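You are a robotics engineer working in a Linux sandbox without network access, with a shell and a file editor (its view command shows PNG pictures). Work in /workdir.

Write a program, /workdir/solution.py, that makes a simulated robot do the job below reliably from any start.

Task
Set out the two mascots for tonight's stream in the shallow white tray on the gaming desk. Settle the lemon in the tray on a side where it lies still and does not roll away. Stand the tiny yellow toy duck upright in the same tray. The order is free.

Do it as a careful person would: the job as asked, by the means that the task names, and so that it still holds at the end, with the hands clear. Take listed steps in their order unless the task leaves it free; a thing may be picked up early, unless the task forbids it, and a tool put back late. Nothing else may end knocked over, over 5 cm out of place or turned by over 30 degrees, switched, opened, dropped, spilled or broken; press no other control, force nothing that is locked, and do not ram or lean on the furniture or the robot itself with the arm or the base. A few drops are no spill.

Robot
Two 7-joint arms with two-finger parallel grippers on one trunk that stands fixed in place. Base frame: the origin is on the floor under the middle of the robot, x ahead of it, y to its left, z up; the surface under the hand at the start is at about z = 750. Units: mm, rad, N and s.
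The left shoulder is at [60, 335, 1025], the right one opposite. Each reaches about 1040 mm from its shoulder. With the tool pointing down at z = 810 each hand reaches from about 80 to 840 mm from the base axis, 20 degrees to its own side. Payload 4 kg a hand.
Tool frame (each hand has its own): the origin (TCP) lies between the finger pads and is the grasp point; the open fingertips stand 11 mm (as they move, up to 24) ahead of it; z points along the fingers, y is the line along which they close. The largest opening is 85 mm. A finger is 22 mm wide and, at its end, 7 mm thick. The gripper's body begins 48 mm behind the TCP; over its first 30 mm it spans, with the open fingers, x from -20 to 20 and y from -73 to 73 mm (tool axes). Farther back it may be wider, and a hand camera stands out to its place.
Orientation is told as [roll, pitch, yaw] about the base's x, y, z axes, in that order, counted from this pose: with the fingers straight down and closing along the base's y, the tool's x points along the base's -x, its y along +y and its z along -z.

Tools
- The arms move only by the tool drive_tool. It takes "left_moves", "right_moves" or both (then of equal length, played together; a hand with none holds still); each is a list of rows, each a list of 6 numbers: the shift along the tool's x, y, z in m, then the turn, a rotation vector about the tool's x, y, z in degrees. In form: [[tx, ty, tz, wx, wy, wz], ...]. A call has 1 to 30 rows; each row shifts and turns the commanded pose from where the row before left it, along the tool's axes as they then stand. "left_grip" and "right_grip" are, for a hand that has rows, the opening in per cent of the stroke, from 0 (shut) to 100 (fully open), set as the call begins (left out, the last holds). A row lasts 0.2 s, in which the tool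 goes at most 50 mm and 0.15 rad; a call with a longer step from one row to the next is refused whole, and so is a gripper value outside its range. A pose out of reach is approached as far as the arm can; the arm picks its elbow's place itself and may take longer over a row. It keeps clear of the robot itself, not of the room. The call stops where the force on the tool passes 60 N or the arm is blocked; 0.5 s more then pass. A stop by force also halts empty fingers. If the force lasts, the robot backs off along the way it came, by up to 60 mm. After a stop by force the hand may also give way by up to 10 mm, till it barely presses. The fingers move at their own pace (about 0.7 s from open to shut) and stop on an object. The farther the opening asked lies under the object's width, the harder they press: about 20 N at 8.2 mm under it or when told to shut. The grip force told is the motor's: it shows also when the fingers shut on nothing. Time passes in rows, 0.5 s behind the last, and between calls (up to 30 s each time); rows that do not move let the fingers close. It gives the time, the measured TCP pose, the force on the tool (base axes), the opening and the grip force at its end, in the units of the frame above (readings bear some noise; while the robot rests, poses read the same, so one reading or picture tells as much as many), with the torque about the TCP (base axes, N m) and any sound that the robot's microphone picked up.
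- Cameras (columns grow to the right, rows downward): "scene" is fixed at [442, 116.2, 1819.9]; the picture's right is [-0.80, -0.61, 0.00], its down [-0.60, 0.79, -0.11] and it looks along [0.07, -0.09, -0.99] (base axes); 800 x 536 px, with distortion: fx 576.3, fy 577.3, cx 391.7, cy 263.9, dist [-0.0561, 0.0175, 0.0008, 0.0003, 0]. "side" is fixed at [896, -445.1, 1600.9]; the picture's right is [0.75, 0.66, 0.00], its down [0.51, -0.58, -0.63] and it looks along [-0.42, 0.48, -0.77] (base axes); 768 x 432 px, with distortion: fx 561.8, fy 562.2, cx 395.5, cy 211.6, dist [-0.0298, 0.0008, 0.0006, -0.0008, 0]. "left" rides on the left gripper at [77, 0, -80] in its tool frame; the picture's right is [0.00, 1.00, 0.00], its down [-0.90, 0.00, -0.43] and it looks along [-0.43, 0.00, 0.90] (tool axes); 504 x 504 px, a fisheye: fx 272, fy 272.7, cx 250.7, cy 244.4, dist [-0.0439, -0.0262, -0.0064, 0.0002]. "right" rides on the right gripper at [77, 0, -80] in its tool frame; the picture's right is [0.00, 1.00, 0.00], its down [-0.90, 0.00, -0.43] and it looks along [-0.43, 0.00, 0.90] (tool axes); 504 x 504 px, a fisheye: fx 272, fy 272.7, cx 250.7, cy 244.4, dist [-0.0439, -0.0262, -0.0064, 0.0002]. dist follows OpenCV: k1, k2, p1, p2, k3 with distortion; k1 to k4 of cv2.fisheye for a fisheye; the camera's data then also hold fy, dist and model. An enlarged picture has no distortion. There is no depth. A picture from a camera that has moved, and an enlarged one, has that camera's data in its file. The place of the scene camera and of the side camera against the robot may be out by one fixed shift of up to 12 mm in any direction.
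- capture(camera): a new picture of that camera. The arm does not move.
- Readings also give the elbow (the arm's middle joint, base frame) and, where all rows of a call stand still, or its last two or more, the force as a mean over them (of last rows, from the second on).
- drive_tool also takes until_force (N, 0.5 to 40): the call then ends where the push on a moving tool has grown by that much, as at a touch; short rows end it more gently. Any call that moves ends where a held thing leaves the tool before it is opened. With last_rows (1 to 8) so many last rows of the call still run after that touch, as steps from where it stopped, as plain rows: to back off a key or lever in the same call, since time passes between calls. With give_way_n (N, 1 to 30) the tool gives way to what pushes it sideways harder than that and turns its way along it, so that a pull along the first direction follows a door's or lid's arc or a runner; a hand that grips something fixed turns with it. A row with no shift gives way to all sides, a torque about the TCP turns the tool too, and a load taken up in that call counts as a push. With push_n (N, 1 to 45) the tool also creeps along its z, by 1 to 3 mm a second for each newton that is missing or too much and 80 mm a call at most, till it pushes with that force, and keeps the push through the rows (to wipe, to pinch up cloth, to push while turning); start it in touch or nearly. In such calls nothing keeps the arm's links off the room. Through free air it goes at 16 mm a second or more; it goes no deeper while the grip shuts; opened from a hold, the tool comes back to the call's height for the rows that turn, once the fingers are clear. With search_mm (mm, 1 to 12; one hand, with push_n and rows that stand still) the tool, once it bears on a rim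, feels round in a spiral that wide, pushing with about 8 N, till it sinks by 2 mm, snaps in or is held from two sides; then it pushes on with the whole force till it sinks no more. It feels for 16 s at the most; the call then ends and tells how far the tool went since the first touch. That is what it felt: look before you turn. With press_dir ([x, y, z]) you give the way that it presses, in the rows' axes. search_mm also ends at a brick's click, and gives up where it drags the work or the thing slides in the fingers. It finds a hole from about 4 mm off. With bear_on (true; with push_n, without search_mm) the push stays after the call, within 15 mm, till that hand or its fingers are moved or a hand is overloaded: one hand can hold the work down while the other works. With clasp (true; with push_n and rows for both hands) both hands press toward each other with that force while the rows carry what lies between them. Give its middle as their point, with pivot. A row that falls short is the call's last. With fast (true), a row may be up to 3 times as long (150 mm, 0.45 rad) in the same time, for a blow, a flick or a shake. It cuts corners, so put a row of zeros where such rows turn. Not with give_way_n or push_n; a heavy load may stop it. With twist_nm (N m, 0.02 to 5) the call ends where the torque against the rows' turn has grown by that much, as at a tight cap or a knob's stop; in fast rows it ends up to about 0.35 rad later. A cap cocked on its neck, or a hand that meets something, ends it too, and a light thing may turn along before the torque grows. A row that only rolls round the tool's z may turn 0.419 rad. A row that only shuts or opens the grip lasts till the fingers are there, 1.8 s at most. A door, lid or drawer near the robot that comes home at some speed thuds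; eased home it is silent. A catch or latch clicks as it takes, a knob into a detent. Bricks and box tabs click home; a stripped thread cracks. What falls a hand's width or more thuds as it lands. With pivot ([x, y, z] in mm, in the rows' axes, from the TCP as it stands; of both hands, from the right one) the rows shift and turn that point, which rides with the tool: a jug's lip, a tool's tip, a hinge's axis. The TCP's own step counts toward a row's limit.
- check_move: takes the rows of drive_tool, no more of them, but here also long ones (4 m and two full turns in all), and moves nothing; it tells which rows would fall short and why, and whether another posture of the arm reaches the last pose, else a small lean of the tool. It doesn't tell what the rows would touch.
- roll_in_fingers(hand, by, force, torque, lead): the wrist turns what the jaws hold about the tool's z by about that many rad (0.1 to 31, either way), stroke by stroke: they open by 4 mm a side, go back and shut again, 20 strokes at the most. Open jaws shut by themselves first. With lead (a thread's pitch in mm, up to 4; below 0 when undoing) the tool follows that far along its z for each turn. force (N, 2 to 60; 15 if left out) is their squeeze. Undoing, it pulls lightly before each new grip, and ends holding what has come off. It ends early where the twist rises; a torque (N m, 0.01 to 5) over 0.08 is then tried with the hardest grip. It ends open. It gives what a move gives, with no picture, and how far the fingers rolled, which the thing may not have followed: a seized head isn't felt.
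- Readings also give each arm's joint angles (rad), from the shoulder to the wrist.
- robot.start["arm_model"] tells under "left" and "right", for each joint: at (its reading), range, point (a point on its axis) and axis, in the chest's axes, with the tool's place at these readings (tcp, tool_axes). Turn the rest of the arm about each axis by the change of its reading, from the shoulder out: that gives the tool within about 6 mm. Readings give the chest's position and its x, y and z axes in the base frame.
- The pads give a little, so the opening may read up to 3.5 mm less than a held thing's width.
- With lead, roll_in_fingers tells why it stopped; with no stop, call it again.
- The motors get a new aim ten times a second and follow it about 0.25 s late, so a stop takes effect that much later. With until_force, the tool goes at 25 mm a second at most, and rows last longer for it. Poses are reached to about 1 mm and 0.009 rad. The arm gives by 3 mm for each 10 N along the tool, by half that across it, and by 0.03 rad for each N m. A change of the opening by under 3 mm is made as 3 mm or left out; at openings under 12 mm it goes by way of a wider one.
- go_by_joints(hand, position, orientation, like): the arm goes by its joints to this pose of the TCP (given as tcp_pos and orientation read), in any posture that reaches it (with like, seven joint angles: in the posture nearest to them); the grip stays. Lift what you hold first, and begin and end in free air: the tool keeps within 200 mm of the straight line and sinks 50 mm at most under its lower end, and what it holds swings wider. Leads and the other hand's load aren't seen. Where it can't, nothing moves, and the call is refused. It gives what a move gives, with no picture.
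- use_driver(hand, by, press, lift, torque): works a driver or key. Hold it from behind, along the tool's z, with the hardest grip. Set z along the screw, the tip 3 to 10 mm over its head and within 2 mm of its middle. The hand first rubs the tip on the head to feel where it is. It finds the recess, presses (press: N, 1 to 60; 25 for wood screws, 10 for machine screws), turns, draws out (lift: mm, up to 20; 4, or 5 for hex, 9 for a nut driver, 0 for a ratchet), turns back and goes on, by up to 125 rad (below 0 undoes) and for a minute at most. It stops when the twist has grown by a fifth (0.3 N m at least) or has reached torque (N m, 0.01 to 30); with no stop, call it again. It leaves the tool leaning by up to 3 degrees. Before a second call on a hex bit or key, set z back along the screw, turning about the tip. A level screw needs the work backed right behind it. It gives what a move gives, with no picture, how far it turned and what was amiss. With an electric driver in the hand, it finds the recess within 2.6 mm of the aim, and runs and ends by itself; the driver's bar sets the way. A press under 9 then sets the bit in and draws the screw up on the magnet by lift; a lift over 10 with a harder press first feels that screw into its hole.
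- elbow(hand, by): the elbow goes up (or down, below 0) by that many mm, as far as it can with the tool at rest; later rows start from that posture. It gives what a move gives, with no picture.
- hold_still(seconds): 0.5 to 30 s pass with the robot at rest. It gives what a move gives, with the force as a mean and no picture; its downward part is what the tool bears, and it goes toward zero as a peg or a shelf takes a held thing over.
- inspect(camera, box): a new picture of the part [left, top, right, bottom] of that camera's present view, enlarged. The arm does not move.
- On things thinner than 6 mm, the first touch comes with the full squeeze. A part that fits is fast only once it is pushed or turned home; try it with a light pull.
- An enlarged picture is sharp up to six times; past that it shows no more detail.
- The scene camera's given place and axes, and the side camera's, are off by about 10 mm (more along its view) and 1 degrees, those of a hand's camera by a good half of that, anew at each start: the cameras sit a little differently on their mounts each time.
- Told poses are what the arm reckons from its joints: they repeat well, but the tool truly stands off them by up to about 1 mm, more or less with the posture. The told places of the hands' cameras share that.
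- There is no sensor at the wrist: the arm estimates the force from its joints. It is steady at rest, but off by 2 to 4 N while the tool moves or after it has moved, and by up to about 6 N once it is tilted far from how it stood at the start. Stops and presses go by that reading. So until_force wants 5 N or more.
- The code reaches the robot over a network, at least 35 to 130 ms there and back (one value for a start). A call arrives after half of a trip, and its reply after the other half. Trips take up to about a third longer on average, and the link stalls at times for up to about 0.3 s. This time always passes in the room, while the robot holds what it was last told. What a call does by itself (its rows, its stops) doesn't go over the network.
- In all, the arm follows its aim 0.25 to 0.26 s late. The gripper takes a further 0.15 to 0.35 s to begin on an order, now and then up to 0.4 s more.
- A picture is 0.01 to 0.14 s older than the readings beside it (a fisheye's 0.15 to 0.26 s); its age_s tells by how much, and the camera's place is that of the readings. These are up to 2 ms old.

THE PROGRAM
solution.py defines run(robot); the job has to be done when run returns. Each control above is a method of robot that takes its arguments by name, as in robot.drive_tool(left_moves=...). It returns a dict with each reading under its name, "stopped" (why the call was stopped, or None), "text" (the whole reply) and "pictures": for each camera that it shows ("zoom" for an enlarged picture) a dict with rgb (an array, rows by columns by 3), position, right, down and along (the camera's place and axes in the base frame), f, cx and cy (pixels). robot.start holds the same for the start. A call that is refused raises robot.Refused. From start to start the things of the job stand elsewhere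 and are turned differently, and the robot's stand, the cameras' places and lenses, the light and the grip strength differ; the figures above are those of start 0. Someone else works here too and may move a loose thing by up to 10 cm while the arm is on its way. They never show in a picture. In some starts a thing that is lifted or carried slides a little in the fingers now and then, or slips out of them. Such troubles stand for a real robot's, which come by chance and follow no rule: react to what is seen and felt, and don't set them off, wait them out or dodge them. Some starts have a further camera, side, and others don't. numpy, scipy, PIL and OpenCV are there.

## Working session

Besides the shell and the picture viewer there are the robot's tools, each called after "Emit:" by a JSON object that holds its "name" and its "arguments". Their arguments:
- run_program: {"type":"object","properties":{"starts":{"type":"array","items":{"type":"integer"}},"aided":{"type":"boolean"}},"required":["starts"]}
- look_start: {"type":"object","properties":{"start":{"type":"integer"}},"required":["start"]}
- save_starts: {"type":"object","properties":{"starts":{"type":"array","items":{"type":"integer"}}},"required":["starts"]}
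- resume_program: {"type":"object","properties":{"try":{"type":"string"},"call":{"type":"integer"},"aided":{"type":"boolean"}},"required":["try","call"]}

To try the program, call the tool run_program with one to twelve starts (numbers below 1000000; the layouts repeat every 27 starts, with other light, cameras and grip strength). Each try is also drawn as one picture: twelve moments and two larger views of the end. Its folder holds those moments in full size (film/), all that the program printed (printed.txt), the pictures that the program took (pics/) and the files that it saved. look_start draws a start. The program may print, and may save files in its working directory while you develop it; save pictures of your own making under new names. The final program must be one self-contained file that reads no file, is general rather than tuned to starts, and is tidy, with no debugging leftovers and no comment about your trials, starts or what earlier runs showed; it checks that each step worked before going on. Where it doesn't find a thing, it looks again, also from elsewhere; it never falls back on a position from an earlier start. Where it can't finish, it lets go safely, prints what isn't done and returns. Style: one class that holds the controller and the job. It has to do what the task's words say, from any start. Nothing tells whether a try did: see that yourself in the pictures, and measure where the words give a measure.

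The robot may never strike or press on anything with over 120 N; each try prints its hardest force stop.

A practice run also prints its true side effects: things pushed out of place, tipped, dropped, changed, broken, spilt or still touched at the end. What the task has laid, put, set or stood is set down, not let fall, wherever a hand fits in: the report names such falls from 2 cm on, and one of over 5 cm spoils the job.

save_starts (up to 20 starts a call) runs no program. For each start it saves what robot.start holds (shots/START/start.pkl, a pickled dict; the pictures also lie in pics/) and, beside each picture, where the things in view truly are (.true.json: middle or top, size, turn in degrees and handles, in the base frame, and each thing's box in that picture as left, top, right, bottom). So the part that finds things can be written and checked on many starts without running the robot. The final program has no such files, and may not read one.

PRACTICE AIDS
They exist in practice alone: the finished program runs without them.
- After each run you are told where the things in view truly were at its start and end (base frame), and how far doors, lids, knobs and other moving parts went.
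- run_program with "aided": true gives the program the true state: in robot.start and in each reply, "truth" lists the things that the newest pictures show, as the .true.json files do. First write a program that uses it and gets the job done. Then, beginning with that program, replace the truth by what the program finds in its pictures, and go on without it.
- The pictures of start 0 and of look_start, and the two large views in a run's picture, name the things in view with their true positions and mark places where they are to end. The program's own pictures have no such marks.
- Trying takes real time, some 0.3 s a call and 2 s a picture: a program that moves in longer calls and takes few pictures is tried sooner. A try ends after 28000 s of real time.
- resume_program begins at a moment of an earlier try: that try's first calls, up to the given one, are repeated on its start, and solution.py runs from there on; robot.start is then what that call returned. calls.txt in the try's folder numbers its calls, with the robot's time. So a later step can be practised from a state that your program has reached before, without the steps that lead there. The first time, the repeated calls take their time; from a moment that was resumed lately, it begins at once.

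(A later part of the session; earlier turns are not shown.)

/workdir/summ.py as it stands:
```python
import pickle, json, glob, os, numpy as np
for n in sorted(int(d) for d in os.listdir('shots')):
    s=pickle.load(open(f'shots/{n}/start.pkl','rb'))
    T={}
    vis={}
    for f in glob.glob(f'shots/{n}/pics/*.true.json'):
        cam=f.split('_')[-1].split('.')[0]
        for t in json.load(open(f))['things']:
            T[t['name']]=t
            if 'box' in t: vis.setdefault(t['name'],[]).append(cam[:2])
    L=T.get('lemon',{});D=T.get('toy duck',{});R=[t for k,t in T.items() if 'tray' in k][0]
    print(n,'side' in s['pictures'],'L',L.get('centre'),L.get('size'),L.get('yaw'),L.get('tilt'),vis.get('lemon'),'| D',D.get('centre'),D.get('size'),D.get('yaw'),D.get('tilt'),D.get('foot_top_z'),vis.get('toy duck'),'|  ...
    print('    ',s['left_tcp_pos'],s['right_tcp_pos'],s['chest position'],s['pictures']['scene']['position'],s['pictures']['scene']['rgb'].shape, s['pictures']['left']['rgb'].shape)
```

```bash
cd /workdir; sed -i "s/R\['top'\],R\['size'\],R\['yaw'\]/{k:v for k,v in R.items() if k!='box'}/" summ.py; python3 summ.py
```

```text
0 True L [468.0, -309.0, 778.0] [85.0, 58.0, 56.0] -76.0 0 ['si', 'sc', 'ri', 'le'] | D [778.0, 284.0, 862.0] [18.0, 26.0, 26.0] 16.0 0 [849.0, 875.0] ['si', 'sc', 'ri', 'le'] | T {'name': 'badge blanks tray', 'top': [390.0, -110.0, 753.0], 'size': [100.0, 150.0], 'yaw': -90.0}
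     [522.3, 149.7, 1024.6] [485.0, -243.9, 1042.9] [-0.1, -0.1, 1024.9] [ 442.   116.2 1819.9] (536, 800, 3) (504, 504, 3)
1 True L [447.0, -328.0, 778.0] [85.0, 58.0, 56.0] 65.0 0 ['si', 'sc', 'ri', 'le'] | D [771.0, 346.0, 862.0] [18.0, 26.0, 26.0] -34.0 0 [849.0, 875.0] ['si', 'sc', 'ri'] | T {'name': 'badge blanks tray', 'top': [390.0, -110.0, 753.0], 'size': [100.0, 150.0], 'yaw': -90.0}
     [446.1, 111.4, 1060.6] [487.9, -239.3, 1039.1] [-0.0, -0.1, 1024.9] [ 217.4   15.7 1825.8] (536, 800, 3) (504, 504, 3)
2 True L [405.0, -450.0, 778.0] [85.0, 58.0, 56.0] 145.0 0 ['si', 'sc', 'ri', 'le'] | D [743.0, 256.0, 862.0] [18.0, 26.0, 26.0] 72.0 0 [849.0, 875.0] ['si', 'sc', 'ri', 'le'] | T {'name': 'badge blanks tray', 'top': [340.0, -160.0, 753.0], 'size': [100.0, 150.0], 'yaw': -90.0}
     [449.5, 92.8, 1094.6] [416.2, -349.5, 1082.2] [0.2, 0.1, 1024.8] [ 363.3   69.5 1842.4] (536, 800, 3) (504, 504, 3)
3 True L [312.0, -234.0, 778.0] [85.0, 58.0, 56.0] -66.0 0 ['si', 'sc', 'ri', 'le'] | D [701.0, 316.0, 862.0] [18.0, 26.0, 26.0] 170.0 0 [849.0, 875.0] ['si', 'sc', 'ri', 'le'] | T {'name': 'badge blanks tray', 'top': [340.0, -110.0, 753.0], 'size': [100.0, 150.0], 'yaw': -90.0}
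     [416.2, 196.5, 1097.8] [504.7, -201.8, 1042.2] [-0.1, 0.1, 1024.9] [ 334.3  319.9 1768.1] (536, 800, 3) (504, 504, 3)
4 True L [351.0, -408.0, 778.0] [85.0, 58.0, 56.0] 164.0 0 ['si', 'sc', 'ri', 'le'] | D [751.0, 251.0, 862.0] [18.0, 26.0, 26.0] -3.0 0 [849.0, 875.0] ['si', 'sc', 'ri', 'le'] | T {'name': 'badge blanks tray', 'centre': [390.0, -210.0, 756.0], 'size': [110.0, 160.0, 12.0], 'yaw': -90.0, 'tilt': 0, 'foot_top_z': [750.0, 762.0]}
     [450.1, 93.1, 1068.7] [455.9, -295.8, 1042.1] [-0.1, -0.0, 1024.8] [ 236.6  224.5 1770.2] (536, 800, 3) (504, 504, 3)
5 True L [374.0, -269.0, 778.0] [85.0, 58.0, 56.0] 76.0 0 ['si', 'sc', 'ri', 'le'] | D [713.0, 342.0, 862.0] [18.0, 26.0, 26.0] -114.0 0 [849.0, 875.0] ['si', 'sc', 'ri', 'le'] | T {'name': 'badge blanks tray', 'top': [340.0, -110.0, 753.0], 'size': [100.0, 150.0], 'yaw': -90.0}
     [495.8, 222.0, 1012.0] [422.0, -182.5, 1079.2] [0.1, 0.1, 1024.8] [ 766.4   60.4 1759.7] (536, 800, 3) (504, 504, 3)
6 True L [333.0, -362.0, 778.0] [85.0, 58.0, 56.0] 51.0 0 ['si', 'sc', 'ri', 'le'] | D [694.0, 309.0, 862.0] [18.0, 26.0, 26.0] -2.0 0 [849.0, 875.0] ['si', 'sc', 'ri'] | T {'name': 'badge blanks tray', 'top': [340.0, -160.0, 753.0], 'size': [100.0, 150.0], 'yaw': -90.0}
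     [518.8, 161.8, 1034.1] [452.7, -301.2, 1031.7] [-0.2, 0.1, 1024.7] [ 393.4  194.  1815.7] (536, 800, 3) (504, 504, 3)
7 True L [279.0, -280.0, 778.0] [85.0, 58.0, 56.0] 25.0 0 ['si', 'sc', 'ri', 'le'] | D [737.0, 301.0, 862.0] [18.0, 26.0, 26.0] -61.0 0 [849.0, 875.0] ['si', 'sc', 'ri'] | T {'name': 'badge blanks tray', 'top': [340.0, -110.0, 753.0], 'size': [100.0, 150.0], 'yaw': -90.0}
     [525.1, 140.3, 1000.4] [473.4, -267.4, 1020.1] [0.1, 0.1, 1024.9] [ 317.3 -288.8 1801.5] (536, 800, 3) (504, 504, 3)
8 True L [285.0, -349.0, 778.0] [85.0, 58.0, 56.0] -177.0 0 ['si', 'sc', 'ri', 'le'] | D [681.0, 261.0, 862.0] [18.0, 26.0, 26.0] 172.0 0 [849.0, 875.0] ['si', 'sc', 'ri'] | T {'name': 'badge blanks tray', 'top': [290.0, -160.0, 753.0], 'size': [100.0, 150.0], 'yaw': -90.0}
     [451.0, 86.8, 1032.6] [455.4, -297.3, 1053.3] [-0.0, 0.1, 1024.8] [ 595.1  125.8 1779.8] (536, 800, 3) (504, 504, 3)
9 True L [361.0, -388.0, 778.0] [85.0, 58.0, 56.0] 121.0 0 ['si', 'sc', 'ri', 'le'] | D [739.0, 181.0, 862.0] [18.0, 26.0, 26.0] 7.0 0 [849.0, 875.0] ['si', 'sc', 'ri'] | T {'name': 'badge blanks tray', 'top': [340.0, -210.0, 753.0], 'size': [100.0, 150.0], 'yaw': -90.0}
     [542.7, 13.1, 1062.7] [439.1, -408.8, 1097.9] [0.1, -0.0, 1024.8] [ 713.8 -123.8 1761.6] (536, 800, 3) (504, 504, 3)
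10 True L [307.0, -302.0, 778.0] [85.0, 58.0, 56.0] 7.0 0 ['si', 'sc', 'ri', 'le'] | D [703.0, 362.0, 862.0] [18.0, 26.0, 26.0] -90.0 0 [849.0, 875.0] ['si', 'sc', 'ri'] | T {'name': 'badge blanks tray', 'top': [340.0, -110.0, 753.0], 'size': [100.0, 150.0], 'yaw': -90.0}
     [439.9, 133.7, 1044.1] [486.2, -243.0, 1068.7] [-0.0, -0.0, 1024.9] [ 126.8  281.2 1779. ] (536, 800, 3) (504, 504, 3)
11 True L [330.0, -289.0, 778.0] [85.0, 58.0, 56.0] -28.0 0 ['si', 'sc', 'ri', 'le'] | D [778.0, 326.0, 862.0] [18.0, 26.0, 26.0] 127.0 0 [849.0, 875.0] ['si', 'sc'] | T {'name': 'badge blanks tray', 'top': [390.0, -110.0, 753.0], 'size': [100.0, 150.0], 'yaw': -90.0}
     [522.5, 149.1, 1030.7] [421.9, -183.1, 1073.3] [-0.0, 0.0, 1024.9] [ 301.4  264.5 1809.1] (536, 800, 3) (504, 504, 3)
12 True L [440.0, -341.0, 778.0] [85.0, 58.0, 56.0] 26.0 0 ['si', 'sc', 'ri', 'le'] | D [770.0, 267.0, 862.0] [18.0, 26.0, 26.0] 179.0 0 [849.0, 875.0] ['si', 'sc', 'ri', 'le'] | T {'name': 'badge blanks tray', 'top': [390.0, -160.0, 753.0], 'size': [100.0, 150.0], 'yaw': -90.0}
     [515.0, 173.5, 998.8] [476.7, -260.9, 1075.8] [0.0, -0.2, 1024.7] [ 769.8  102.3 1760.5] (536, 800, 3) (504, 504, 3)
13 True L [287.0, -309.0, 778.0] [85.0, 58.0, 56.0] -109.0 0 ['si', 'sc', 'ri', 'le'] | D [709.0, 246.0, 862.0] [18.0, 26.0, 26.0] -26.0 0 [849.0, 875.0] ['si', 'sc', 'ri'] | T {'name': 'badge blanks tray', 'top': [340.0, -160.0, 753.0], 'size': [100.0, 150.0], 'yaw': -90.0}
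     [538.1, 73.8, 1046.2] [475.4, -264.5, 1037.0] [0.1, -0.0, 1024.8] [ 473.7  146.6 1800.8] (536, 800, 3) (504, 504, 3)
14 True L [409.0, -341.0, 778.0] [85.0, 58.0, 56.0] 86.0 0 ['si', 'sc', 'ri', 'le'] | D [724.0, 270.0, 862.0] [18.0, 26.0, 26.0] -6.0 0 [849.0, 875.0] ['si', 'sc', 'ri', 'le'] | T {'name': 'badge blanks tray', 'top': [340.0, -160.0, 753.0], 'size': [100.0, 150.0], 'yaw': -90.0}
     [436.4, 145.9, 1073.3] [464.5, -280.6, 1100.3] [-0.0, -0.1, 1024.8] [ 600.9  142.4 1790.5] (536, 800, 3) (504, 504, 3)
15 True L [440.0, -338.0, 778.0] [85.0, 58.0, 56.0] 152.0 0 ['si', 'sc', 'ri', 'le'] | D [775.0, 258.0, 862.0] [18.0, 26.0, 26.0] -75.0 0 [849.0, 875.0] ['si', 'sc', 'ri', 'le'] | T {'name': 'badge blanks tray', 'top': [390.0, -160.0, 753.0], 'size': [100.0, 150.0], 'yaw': -90.0}
     [533.7, 101.9, 1017.7] [477.8, -257.2, 1036.0] [-0.1, -0.1, 1024.8] [ 750.7  170.9 1750.2] (536, 800, 3) (504, 504, 3)
16 True L [376.0, -359.0, 778.0] [85.0, 58.0, 56.0] 172.0 0 ['si', 'sc', 'ri', 'le'] | D [803.0, 187.0, 862.0] [18.0, 26.0, 26.0] -62.0 0 [849.0, 875.0] ['si', 'sc', 'ri', 'le'] | T {'name': 'badge blanks tray', 'top': [390.0, -210.0, 753.0], 'size': [100.0, 150.0], 'yaw': -90.0}
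     [374.9, 29.1, 1049.4] [431.0, -331.5, 1098.4] [-0.3, 0.1, 1024.8] [ 152.8   56.1 1741.4] (536, 800, 3) (504, 504, 3)
17 True L [315.0, -258.0, 778.0] [85.0, 58.0, 56.0] 101.0 0 ['si', 'sc', 'ri', 'le'] | D [804.0, 272.0, 862.0] [18.0, 26.0, 26.0] 109.0 0 [849.0, 875.0] ['si', 'sc', 'ri', 'le'] | T {'name': 'badge blanks tray', 'top': [390.0, -110.0, 753.0], 'size': [100.0, 150.0], 'yaw': -90.0}
     [524.8, 141.6, 1023.3] [490.3, -234.9, 1057.2] [-0.1, -0.0, 1024.7] [ 615.9  -10.8 1831. ] (536, 800, 3) (504, 504, 3)
18 True L [399.0, -431.0, 778.0] [85.0, 58.0, 56.0] 162.0 0 ['si', 'sc', 'ri', 'le'] | D [713.0, 237.0, 862.0] [18.0, 26.0, 26.0] 156.0 0 [849.0, 875.0] ['si', 'sc', 'ri'] | T {'name': 'badge blanks tray', 'top': [340.0, -210.0, 753.0], 'size': [100.0, 150.0], 'yaw': -90.0}
     [537.4, 80.0, 1002.1] [473.9, -361.5, 1022.8] [-0.1, 0.1, 1024.9] [ 401.7  124.  1805.8] (536, 800, 3) (504, 504, 3)
19 True L [291.0, -378.0, 778.0] [85.0, 58.0, 56.0] 6.0 0 ['si', 'sc', 'ri', 'le'] | D [697.0, 294.0, 862.0] [18.0, 26.0, 26.0] 46.0 0 [849.0, 875.0] ['si', 'sc', 'ri', 'le'] | T {'name': 'badge blanks tray', 'top': [340.0, -160.0, 753.0], 'size': [100.0, 150.0], 'yaw': -90.0}
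     [438.7, 136.4, 1054.2] [517.3, -325.6, 1011.4] [0.1, -0.0, 1024.9] [ 342.5 -241.6 1823.3] (536, 800, 3) (504, 504, 3)
20 True L [316.0, -380.0, 778.0] [85.0, 58.0, 56.0] -179.0 0 ['si', 'sc', 'ri'] | D [734.0, 219.0, 862.0] [18.0, 26.0, 26.0] 103.0 0 [849.0, 875.0] ['si', 'sc', 'ri', 'le'] | T {'name': 'badge blanks tray', 'top': [340.0, -160.0, 753.0], 'size': [100.0, 150.0], 'yaw': -90.0}
     [528.0, 130.2, 996.9] [466.7, -278.2, 1072.9] [-0.1, 0.1, 1024.9] [ 267.2 -169.9 1807. ] (536, 800, 3) (504, 504, 3)
21 True L [364.0, -311.0, 778.0] [85.0, 58.0, 56.0] -3.0 0 ['si', 'sc', 'ri', 'le'] | D [710.0, 236.0, 862.0] [18.0, 26.0, 26.0] -57.0 0 [849.0, 875.0] ['si', 'sc', 'ri', 'le'] | T {'name': 'badge blanks tray', 'top': [340.0, -160.0, 753.0], 'size': [100.0, 150.0], 'yaw': -90.0}
     [446.5, 108.9, 1090.4] [484.5, -246.6, 1005.1] [0.0, 0.2, 1024.8] [ 520.4   60.2 1785.6] (536, 800, 3) (504, 504, 3)
22 True L [425.0, -439.0, 778.0] [85.0, 58.0, 56.0] -90.0 0 ['si', 'sc', 'ri', 'le'] | D [732.0, 222.0, 862.0] [18.0, 26.0, 26.0] 94.0 0 [849.0, 875.0] ['si', 'sc', 'ri', 'le'] | T {'name': 'badge blanks tray', 'top': [340.0, -160.0, 753.0], 'size': [100.0, 150.0], 'yaw': -90.0}
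     [453.5, 76.5, 1087.3] [470.7, -413.7, 1074.2] [0.1, 0.1, 1024.8] [ 609.4  135.4 1785.7] (536, 800, 3) (504, 504, 3)
23 True L [276.0, -259.0, 778.0] [85.0, 58.0, 56.0] -11.0 0 ['si', 'sc', 'ri', 'le'] | D [695.0, 364.0, 862.0] [18.0, 26.0, 26.0] 169.0 0 [849.0, 875.0] ['si', 'sc', 'ri', 'le'] | T {'name': 'badge blanks tray', 'top': [340.0, -110.0, 753.0], 'size': [100.0, 150.0], 'yaw': -90.0}
     [478.8, 256.8, 1069.1] [404.2, -218.7, 1099.2] [0.0, -0.2, 1024.8] [ 434.3  -26.2 1844.5] (536, 800, 3) (504, 504, 3)
24 True L [441.0, -499.0, 778.0] [85.0, 58.0, 56.0] -93.0 0 ['si', 'sc', 'ri', 'le'] | D [761.0, 184.0, 862.0] [18.0, 26.0, 26.0] -107.0 0 [849.0, 875.0] ['si', 'sc', 'ri', 'le'] | T {'name': 'badge blanks tray', 'top': [390.0, -210.0, 753.0], 'size': [100.0, 150.0], 'yaw': -90.0}
     [374.8, 20.2, 1024.8] [441.8, -444.8, 1041.5] [-0.1, 0.0, 1024.8] [ 697.9 -279.5 1788.9] (536, 800, 3) (504, 504, 3)
25 True L [356.0, -294.0, 778.0] [85.0, 58.0, 56.0] -72.0 0 ['si', 'sc', 'ri', 'le'] | D [726.0, 281.0, 862.0] [18.0, 26.0, 26.0] -167.0 0 [849.0, 875.0] ['si', 'sc', 'ri', 'le'] | T {'name': 'badge blanks tray', 'top': [340.0, -110.0, 753.0], 'size': [100.0, 150.0], 'yaw': -90.0}
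     [508.3, 192.3, 997.1] [491.7, -231.7, 1025.2] [-0.0, 0.1, 1024.7] [3.2300e+02 1.2000e+00 1.8201e+03] (536, 800, 3) (504, 504, 3)
26 True L [327.0, -371.0, 778.0] [85.0, 58.0, 56.0] 112.0 0 ['si', 'sc', 'ri', 'le'] | D [773.0, 185.0, 862.0] [18.0, 26.0, 26.0] -61.0 0 [849.0, 875.0] ['si', 'sc', 'ri', 'le'] | T {'name': 'badge blanks tray', 'top': [390.0, -210.0, 753.0], 'size': [100.0, 150.0], 'yaw': -90.0}
     [376.3, 15.6, 1045.5] [470.9, -413.8, 1053.1] [0.0, 0.1, 1025.0] [ 740.6  -56.5 1770.5] (536, 800, 3) (504, 504, 3)
27 True L [468.0, -309.0, 778.0] [85.0, 58.0, 56.0] -76.0 0 ['si', 'sc', 'ri', 'le'] | D [778.0, 284.0, 862.0] [18.0, 26.0, 26.0] 16.0 0 [849.0, 875.0] ['si', 'sc', 'ri', 'le'] | T {'name': 'badge blanks tray', 'top': [390.0, -110.0, 753.0], 'size': [100.0, 150.0], 'yaw': -90.0}
     [501.0, 209.5, 994.9] [500.3, -212.0, 1037.8] [-0.0, 0.2, 1024.7] [ 196.6  -80.2 1788.6] (536, 800, 3) (504, 504, 3)
28 True L [447.0, -328.0, 778.0] [85.0, 58.0, 56.0] 65.0 0 ['si', 'sc', 'ri', 'le'] | D [771.0, 346.0, 862.0] [18.0, 26.0, 26.0] -34.0 0 [849.0, 875.0] ['si', 'sc', 'ri', 'le'] | T {'name': 'badge blanks tray', 'top': [390.0, -110.0, 753.0], 'size': [100.0, 150.0], 'yaw': -90.0}
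     [425.7, 174.3, 1094.1] [469.5, -273.6, 1088.0] [-0.1, 0.0, 1024.9] [ 333.9  107.6 1843. ] (536, 800, 3) (504, 504, 3)
29 True L [405.0, -450.0, 778.0] [85.0, 58.0, 56.0] 145.0 0 ['si', 'sc', 'ri'] | D [743.0, 256.0, 862.0] [18.0, 26.0, 26.0] 72.0 0 [849.0, 875.0] ['si', 'sc', 'ri', 'le'] | T {'name': 'badge blanks tray', 'top': [340.0, -160.0, 753.0], 'size': [100.0, 150.0], 'yaw': -90.0}
     [524.5, 141.2, 994.8] [482.7, -351.2, 1092.6] [-0.1, 0.0, 1024.8] [ 415.3   58.4 1846.8] (536, 800, 3) (504, 504, 3)
30 True L [312.0, -234.0, 778.0] [85.0, 58.0, 56.0] -66.0 0 ['si', 'sc', 'ri', 'le'] | D [701.0, 316.0, 862.0] [18.0, 26.0, 26.0] 170.0 0 [849.0, 875.0] ['si', 'sc', 'ri', 'le'] | T {'name': 'badge blanks tray', 'top': [340.0, -110.0, 753.0], 'size': [100.0, 150.0], 'yaw': -90.0}
     [422.9, 181.3, 1077.1] [515.2, -172.9, 1037.2] [0.0, 0.1, 1025.0] [ 303.4  161.3 1806. ] (536, 800, 3) (504, 504, 3)
31 True L [351.0, -408.0, 778.0] [85.0, 58.0, 56.0] 164.0 0 ['si', 'sc', 'ri', 'le'] | D [751.0, 251.0, 862.0] [18.0, 26.0, 26.0] -3.0 0 [849.0, 875.0] ['si', 'sc', 'ri'] | T {'name': 'badge blanks tray', 'top': [390.0, -210.0, 753.0], 'size': [100.0, 150.0], 'yaw': -90.0}
     [375.5, 26.7, 1054.5] [465.5, -417.7, 1039.4] [0.2, 0.1, 1024.6] [ 741.   131.6 1764.1] (536, 800, 3) (504, 504, 3)
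32 True L [374.0, -269.0, 778.0] [85.0, 58.0, 56.0] 76.0 0 ['si', 'sc', 'ri', 'le'] | D [713.0, 342.0, 862.0] [18.0, 26.0, 26.0] -114.0 0 [849.0, 875.0] ['si', 'sc', 'ri'] | T {'name': 'badge blanks tray', 'top': [340.0, -110.0, 753.0], 'size': [100.0, 150.0], 'yaw': -90.0}
     [436.8, 143.4, 1069.8] [501.6, -208.1, 1009.2] [0.1, -0.0, 1024.8] [ 405.9  163.7 1822.8] (536, 800, 3) (504, 504, 3)
33 True L [333.0, -362.0, 778.0] [85.0, 58.0, 56.0] 51.0 0 ['si', 'sc', 'ri', 'le'] | D [694.0, 309.0, 862.0] [18.0, 26.0, 26.0] -2.0 0 [849.0, 875.0] ['si', 'sc', 'ri', 'le'] | T {'name': 'badge blanks tray', 'top': [340.0, -160.0, 753.0], 'size': [100.0, 150.0], 'yaw': -90.0}
     [530.9, 115.1, 1026.3] [400.7, -225.3, 1101.5] [-0.1, 0.0, 1024.9] [ 383.   150.9 1825.6] (536, 800, 3) (504, 504, 3)
34 True L [279.0, -280.0, 778.0] [85.0, 58.0, 56.0] 25.0 0 ['si', 'sc', 'ri', 'le'] | D [737.0, 301.0, 862.0] [18.0, 26.0, 26.0] -61.0 0 [849.0, 875.0] ['si', 'sc', 'ri', 'le'] | T {'name': 'badge blanks tray', 'top': [340.0, -110.0, 753.0], 'size': [100.0, 150.0], 'yaw': -90.0}
     [442.6, 123.4, 1037.4] [428.7, -167.2, 1102.4] [0.0, -0.0, 1024.7] [ 307.7  177.9 1828.2] (536, 800, 3) (504, 504, 3)
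35 True L [285.0, -349.0, 778.0] [85.0, 58.0, 56.0] -177.0 0 ['si', 'sc', 'ri', 'le'] | D [681.0, 261.0, 862.0] [18.0, 26.0, 26.0] 172.0 0 [849.0, 875.0] ['si', 'sc', 'ri', 'le'] | T {'name': 'badge blanks tray', 'top': [290.0, -160.0, 753.0], 'size': [100.0, 150.0], 'yaw': -90.0}
     [443.1, 122.6, 1051.8] [476.9, -260.6, 1084.2] [-0.0, -0.0, 1024.8] [ 402.4  288.1 1763.6] (536, 800, 3) (504, 504, 3)
36 True L [361.0, -388.0, 778.0] [85.0, 58.0, 56.0] 121.0 0 ['si', 'sc', 'ri', 'le'] | D [739.0, 181.0, 862.0] [18.0, 26.0, 26.0] 7.0 0 [849.0, 875.0] ['si', 'sc', 'ri', 'le'] | T {'name': 'badge blanks tray', 'top': [340.0, -210.0, 753.0], 'size': [100.0, 150.0], 'yaw': -90.0}
     [453.1, 75.6, 1059.3] [496.1, -358.9, 1044.7] [-0.2, 0.1, 1025.0] [ 411.8   70.  1795.6] (536, 800, 3) (504, 504, 3)
37 True L [307.0, -302.0, 778.0] [85.0, 58.0, 56.0] 7.0 0 ['si', 'sc', 'ri', 'le'] | D [703.0, 362.0, 862.0] [18.0, 26.0, 26.0] -90.0 0 [849.0, 875.0] ['si', 'sc', 'ri'] | T {'name': 'badge blanks tray', 'top': [340.0, -110.0, 753.0], 'size': [100.0, 150.0], 'yaw': -90.0}
     [425.9, 171.1, 1073.9] [416.0, -195.0, 1099.9] [0.0, 0.1, 1024.9] [ 171.1  137.7 1822.8] (536, 800, 3) (504, 504, 3)
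38 True L [330.0, -289.0, 778.0] [85.0, 58.0, 56.0] -28.0 0 ['si', 'sc', 'ri', 'le'] | D [778.0, 326.0, 862.0] [18.0, 26.0, 26.0] 127.0 0 [849.0, 875.0] ['si', 'sc', 'ri', 'le'] | T {'name': 'badge blanks tray', 'top': [390.0, -110.0, 753.0], 'size': [100.0, 150.0], 'yaw': -90.0}
     [420.5, 186.9, 1079.3] [430.7, -161.1, 1073.7] [0.0, 0.0, 1024.7] [ 179.7  218.  1794.2] (536, 800, 3) (504, 504, 3)
39 True L [440.0, -341.0, 778.0] [85.0, 58.0, 56.0] 26.0 0 ['si', 'sc', 'ri', 'le'] | D [770.0, 267.0, 862.0] [18.0, 26.0, 26.0] 179.0 0 [849.0, 875.0] ['si', 'sc', 'ri', 'le'] | T {'name': 'badge blanks tray', 'top': [390.0, -160.0, 753.0], 'size': [100.0, 150.0], 'yaw': -90.0}
     [454.0, 76.9, 1050.4] [499.4, -374.8, 1046.1] [-0.1, -0.0, 1024.8] [ 438.3  101.5 1816.1] (536, 800, 3) (504, 504, 3)
```

```bash
cd /workdir; mkdir -p v; cat > mont.py <<'E'
import sys, cv2, numpy as np
def mont(ims, cols, scale=1.0):
    ims=[cv2.resize(i,None,fx=scale,fy=scale,interpolation=cv2.INTER_AREA if scale<1 else cv2.INTER_CUBIC) if scale!=1 else i for i in ims]
    h=max(i.shape[0] for i in ims); w=max(i.shape[1] for i in ims)
    rows=(len(ims)+cols-1)//cols
    out=np.zeros((rows*h,cols*w,3),np.uint8)
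    for k,i in enumerate(ims):
        r,c=divmod(k,cols); out[r*h:r*h+i.shape[0],c*w:c*w+i.shape[1]]=i if i.ndim==3 else i[...,None]
    return out
if __name__=='__main__':
    out=sys.argv[1]; cols=int(sys.argv[2]); sc=float(sys.argv[3])
    ims=[]
    for f in sys.argv[4:]:
        i=cv2.imread(f); cv2.putText(i,'/'.join(f.split('/')[-3:]),(3,14),0,0.5,(0,255,0),1); ims.append(i)
    cv2.imwrite(out,mont(ims,cols,sc))
E
python3 mont.py v/a.png 3 0.8 shots/{1,2,3,4,5,6,7,8,9}/pics/000_scene.png; python3 mont.py v/b.png 3 0.8 shots/{1,2,3,4,5,6,7,8,9}/pics/000_side.png;  python3 mont.py v/c.png 4 1 shots/{1,2,3,4,5,6}/pics/000_{left,right}.png
```

```text
(no output)
```

View /workdir/v/a.png

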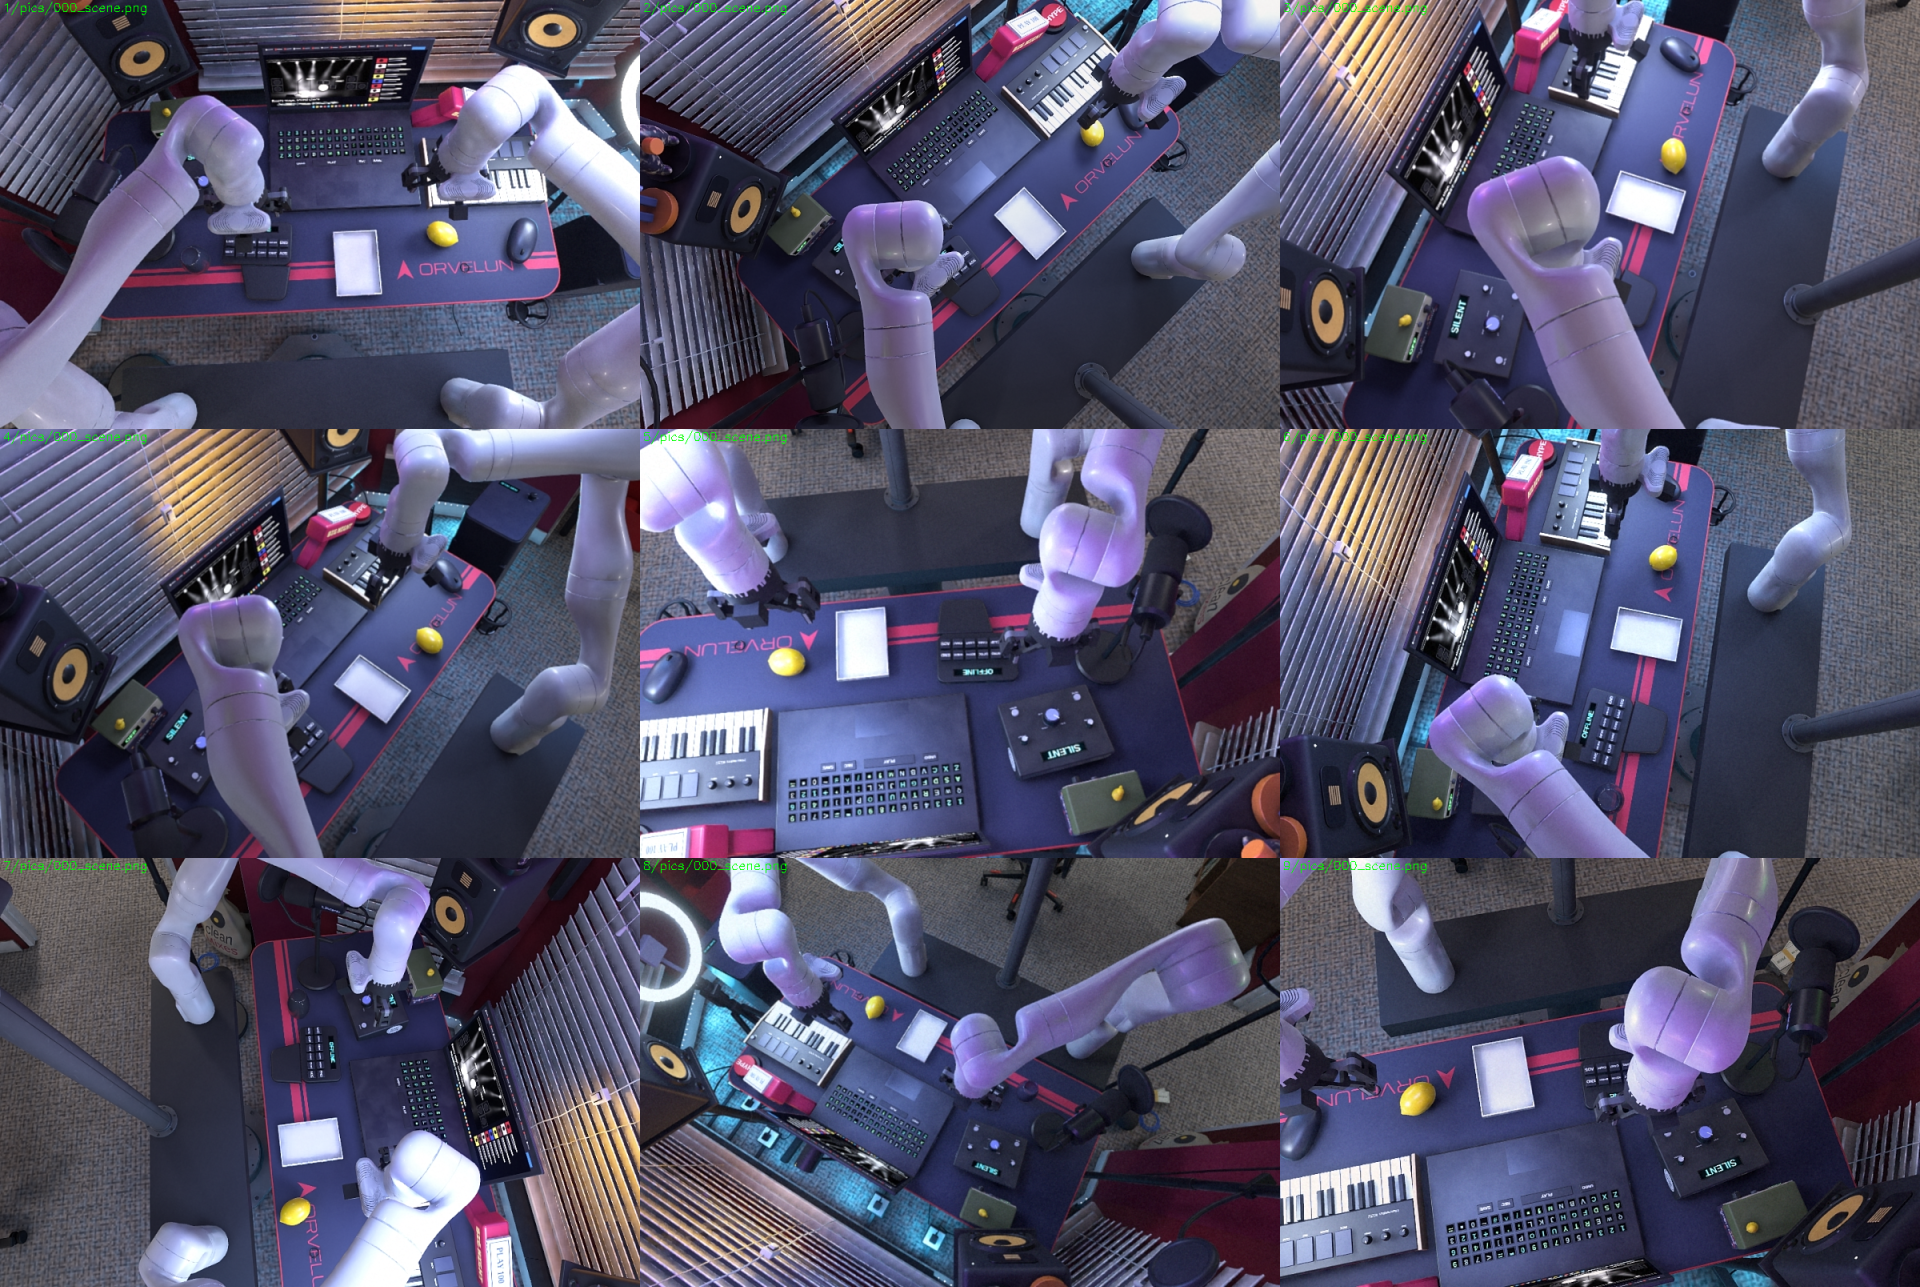

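View /workdir/v/c.png

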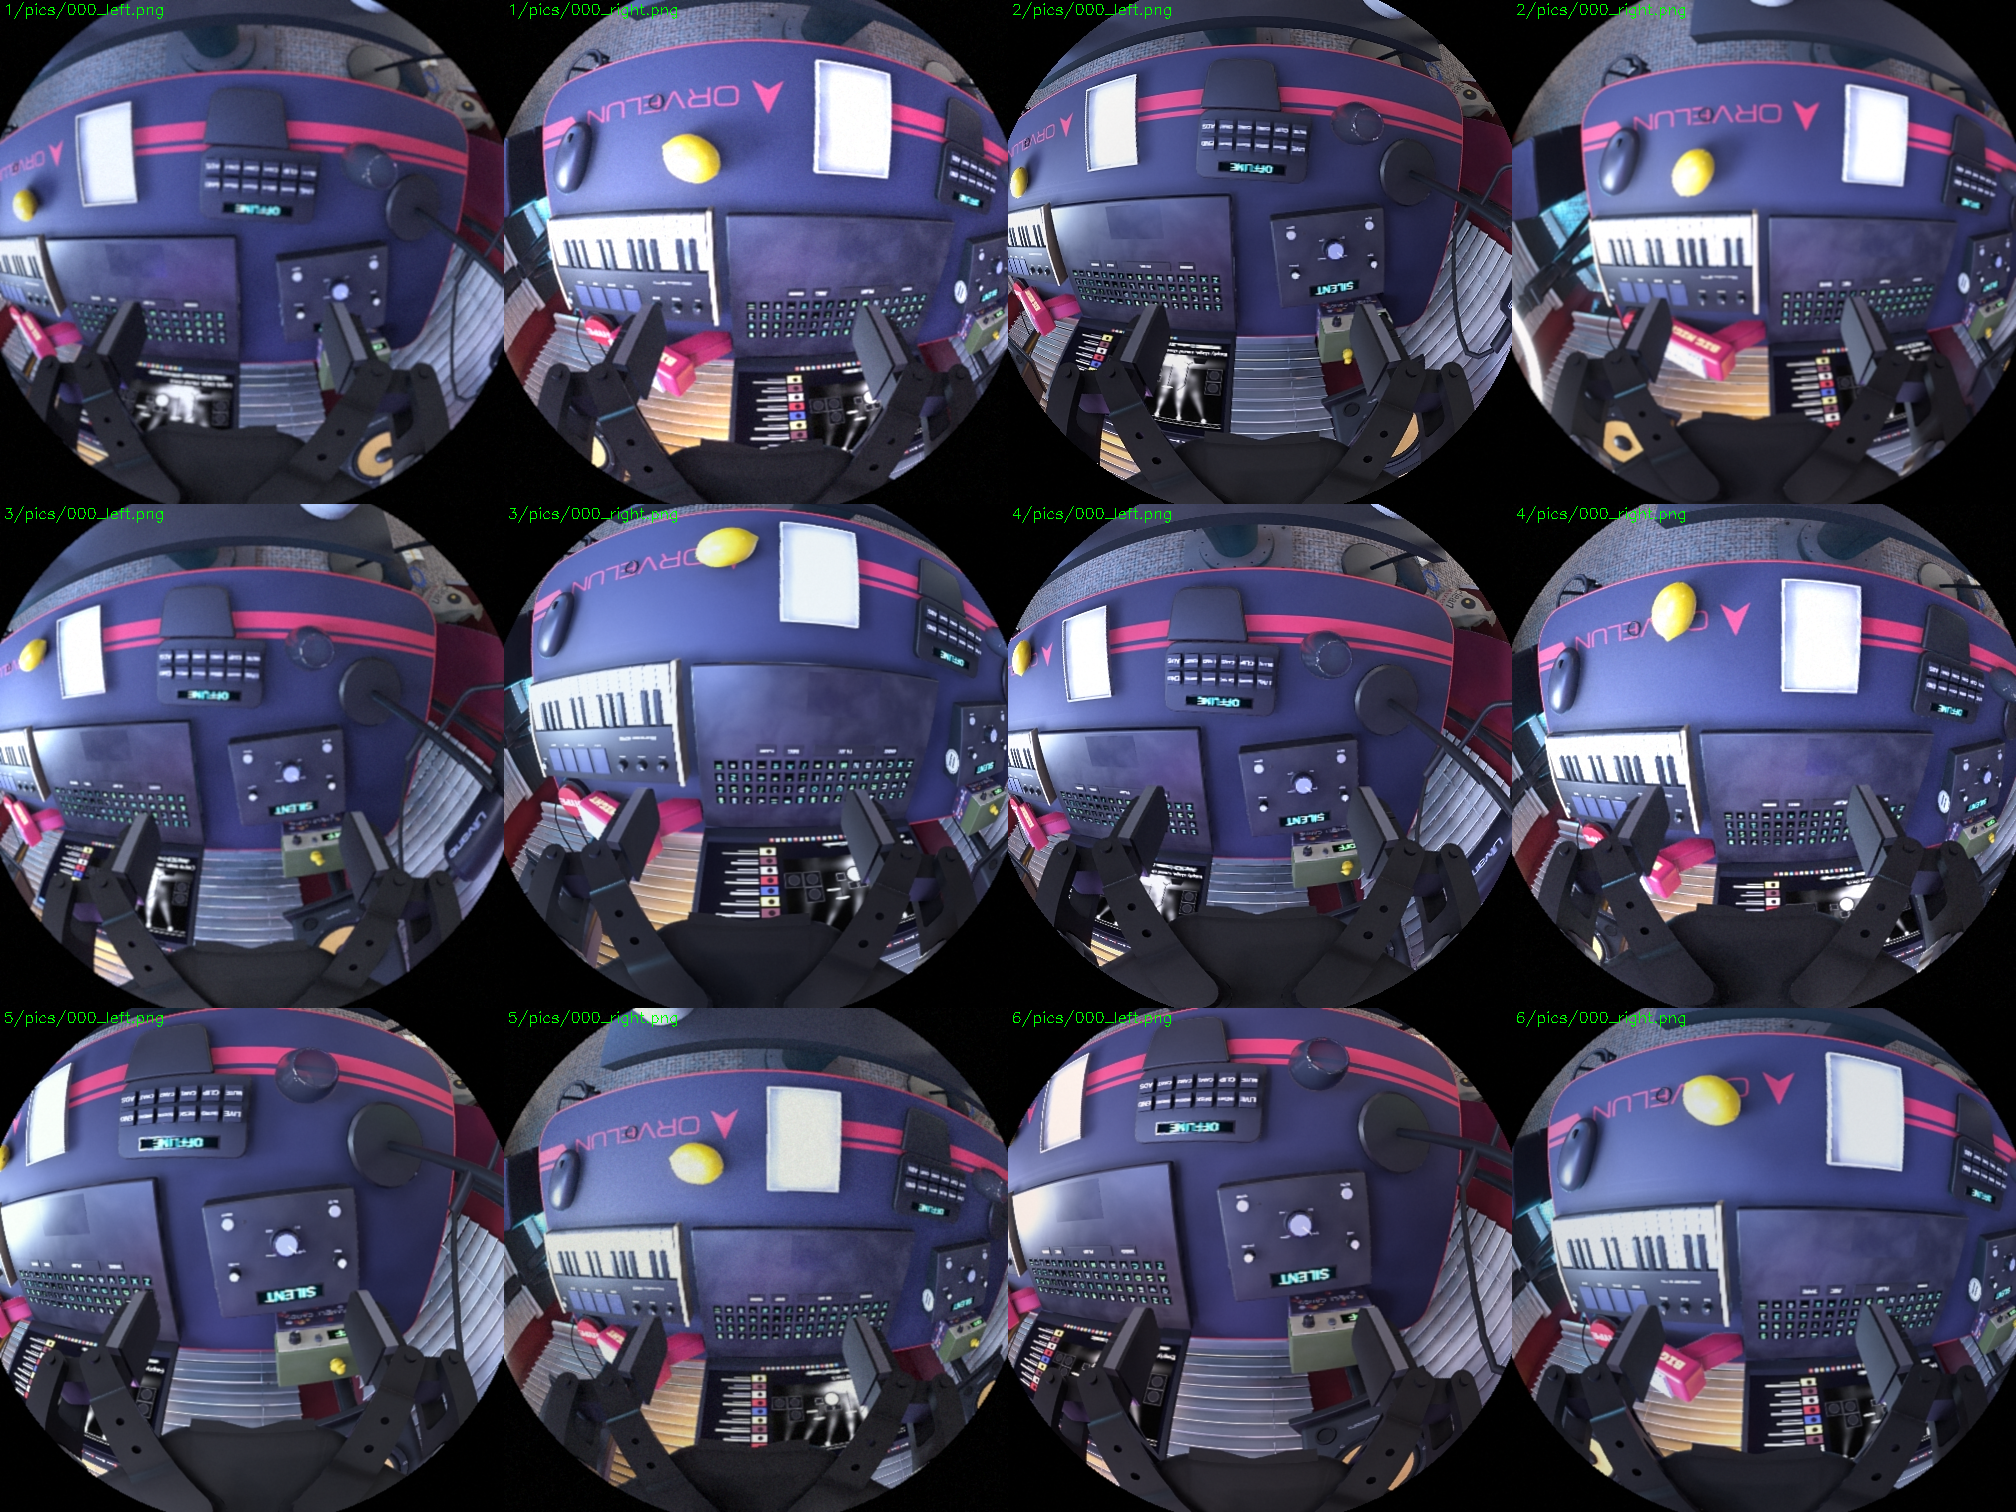

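View /workdir/v/b.png

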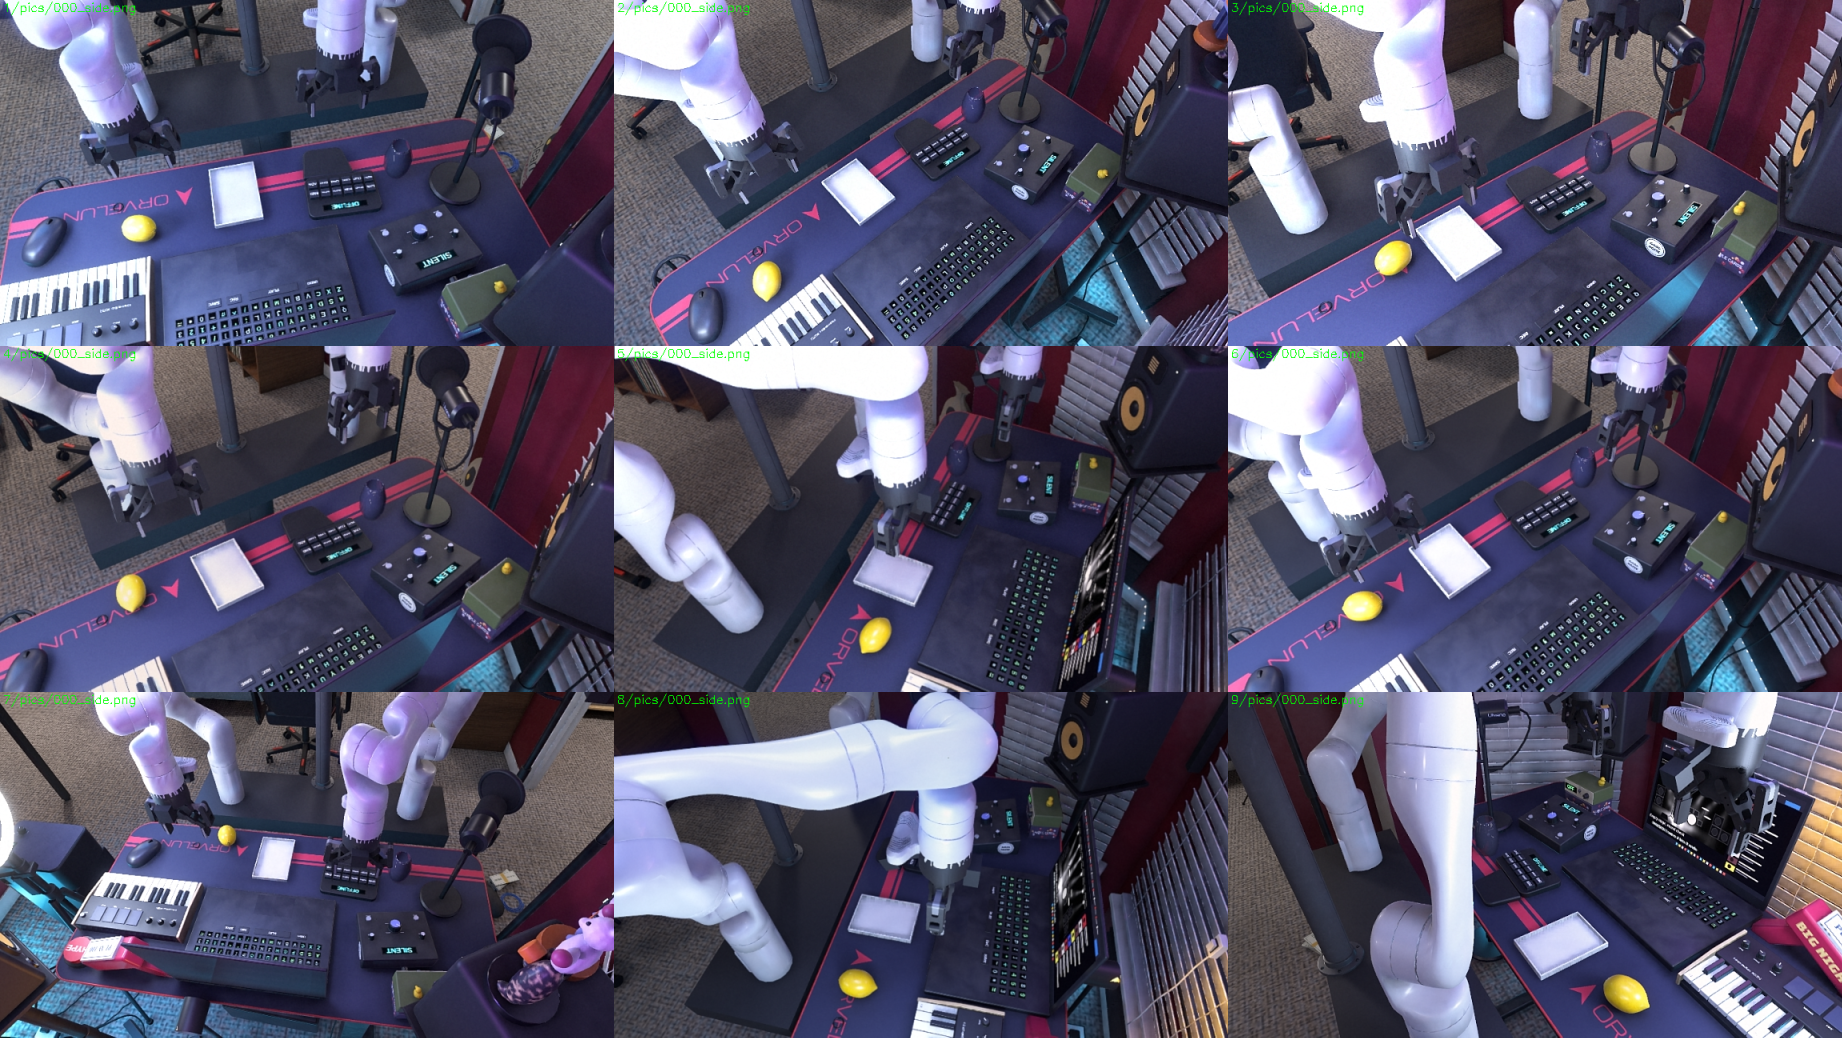

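```bash
cd /workdir; python3 - <<'E'
import json,glob
for n in range(40):
    names=set()
    for f in glob.glob(f'shots/{n}/pics/*.true.json'):
        for t in json.load(open(f))['things']:
            if 'stream pad' in t['name']: continue
            names.add(t['name'])
    print(n,sorted(names))
    if n>5: break
import pickle
for n in range(0,40,4):
    s=pickle.load(open(f'shots/{n}/start.pkl','rb'))
    print(n,[(c,p['f'],p['cx'],p['cy'],p['position'].tolist(),p['along'].round(2).tolist()) for c,p in s['pictures'].items() if c in('side','left')], s['left_joint angles'])
E
```

```text
0 ['badge blanks tray', 'headphone level knob', 'lemon', 'monitor mono key', 'monitor volume knob', 'toy duck']
1 ['badge blanks tray', 'lemon', 'midi keyboard c sharp three key', 'midi keyboard c three key', 'midi keyboard d sharp three key', 'midi keyboard d three key', 'toy duck']
2 ['badge blanks tray', 'desk microphone', 'headphone level knob', 'lemon', 'midi keyboard c sharp three key', 'midi keyboard c three key', 'midi keyboard d sharp three key', 'midi keyboard d three key', 'midi keyboard e three key', 'midi keyboard f three key', 'monitor mono key', 'toy duck']
3 ['badge blanks tray', 'desk microphone', 'laptop lid', 'laptop record key', 'laptop save key', 'laptop space bar', 'lemon', 'midi keyboard c sharp three key', 'midi keyboard c three key', 'midi keyboard d sharp three key', 'midi keyboard d three key', 'midi keyboard e three key', 'midi keyboard f three key', 'midi keyboard space knob', 'midi keyboard tone knob', 'toy duck']
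4 ['badge blanks tray', 'desk microphone', 'lemon', 'midi keyboard c three key', 'monitor mono key', 'smoked glass jar', 'toy duck']
5 ['badge blanks tray', 'desk microphone', 'headphone level knob', 'input trim knob', 'interface gain knob', 'lemon', 'monitor controller', 'monitor mono key', 'monitor mute key', 'monitor volume knob', 'smoked glass jar', 'toy duck']
6 ['badge blanks tray', 'desk microphone', 'headphone level knob', 'input trim knob', 'interface gain knob', 'interface input key', 'lemon', 'midi keyboard c sharp three key', 'midi keyboard c three key', 'midi keyboard d sharp three key', 'midi keyboard d three key', 'monitor controller', 'monitor mono key', 'monitor mute key', 'monitor volume knob', 'toy duck']
0 [('left', 272.0, 250.7, 244.4, [445.0, 148.8, 1105.7], [0.43, -0.0, -0.9]), ('side', 561.8, 395.5, 211.6, [896.0, -445.1, 1600.9], [-0.42, 0.48, -0.77])] [0.028, 0.534, -0.588, 1.302, 0.29, 1.389, 2.539]
4 [('left', 272.0, 250.7, 244.4, [373.8, 93.3, 1149.4], [0.43, -0.0, -0.9]), ('side', 561.3, 395.5, 211.6, [1006.9, -353.2, 1577.0], [-0.59, 0.36, -0.72])] [0.297, 0.379, -0.375, 1.342, 0.136, 1.447, 2.478]
8 [('left', 272.0, 250.7, 244.4, [374.8, 87.2, 1113.3], [0.43, -0.0, -0.9]), ('side', 472.0, 395.5, 211.6, [493.8, -644.2, 1572.8], [-0.13, 0.65, -0.75])] [0.227, 0.424, -0.499, 1.419, 0.204, 1.349, 2.409]
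12 [('left', 272.0, 250.7, 244.4, [438.4, 172.9, 1079.7], [0.43, -0.0, -0.9]), ('side', 577.3, 395.5, 211.6, [906.6, -699.2, 1891.4], [-0.33, 0.52, -0.79])] [-0.094, 0.543, -0.703, 1.415, 0.354, 1.311, 2.513]
16 [('left', 272.0, 250.7, 244.4, [298.7, 29.7, 1130.1], [0.43, 0.0, -0.9]), ('side', 448.8, 395.5, 211.6, [699.3, 453.3, 1600.9], [-0.14, -0.61, -0.78])] [0.696, 0.314, -0.087, 1.471, 0.026, 1.36, 2.356]
20 [('left', 272.0, 250.7, 244.4, [450.6, 130.9, 1077.7], [0.43, 0.0, -0.9]), ('side', 577.3, 395.5, 211.6, [956.4, -172.7, 1628.7], [-0.59, 0.18, -0.79])] [0.042, 0.595, -0.639, 1.316, 0.349, 1.342, 2.466]
24 [('left', 272.0, 250.7, 244.4, [298.5, 20.8, 1105.7], [0.43, -0.0, -0.9]), ('side', 546.4, 395.5, 211.6, [310.1, -1011.1, 1813.8], [0.08, 0.68, -0.73])] [0.716, 0.342, -0.082, 1.51, 0.028, 1.292, 2.342]
28 [('left', 272.0, 250.7, 244.4, [348.8, 173.6, 1174.8], [0.43, -0.0, -0.9]), ('side', 493.6, 395.5, 211.6, [755.7, -630.2, 1554.1], [-0.31, 0.62, -0.72])] [-0.08, 0.26, -0.635, 1.457, 0.154, 1.477, 2.587]
32 [('left', 272.0, 250.7, 244.4, [359.7, 143.9, 1150.4], [0.43, -0.0, -0.9]), ('side', 577.3, 395.5, 211.6, [826.5, -685.5, 1879.4], [-0.32, 0.55, -0.77])] [0.15, 0.297, -0.422, 1.459, 0.122, 1.412, 2.567]
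36 [('left', 272.0, 250.7, 244.4, [376.4, 74.6, 1140.7], [0.43, 0.0, -0.9]), ('side', 493.9, 395.5, 211.6, [-24.9, -721.7, 1351.6], [0.48, 0.71, -0.51])] [0.33, 0.414, -0.379, 1.323, 0.15, 1.435, 2.44]
```

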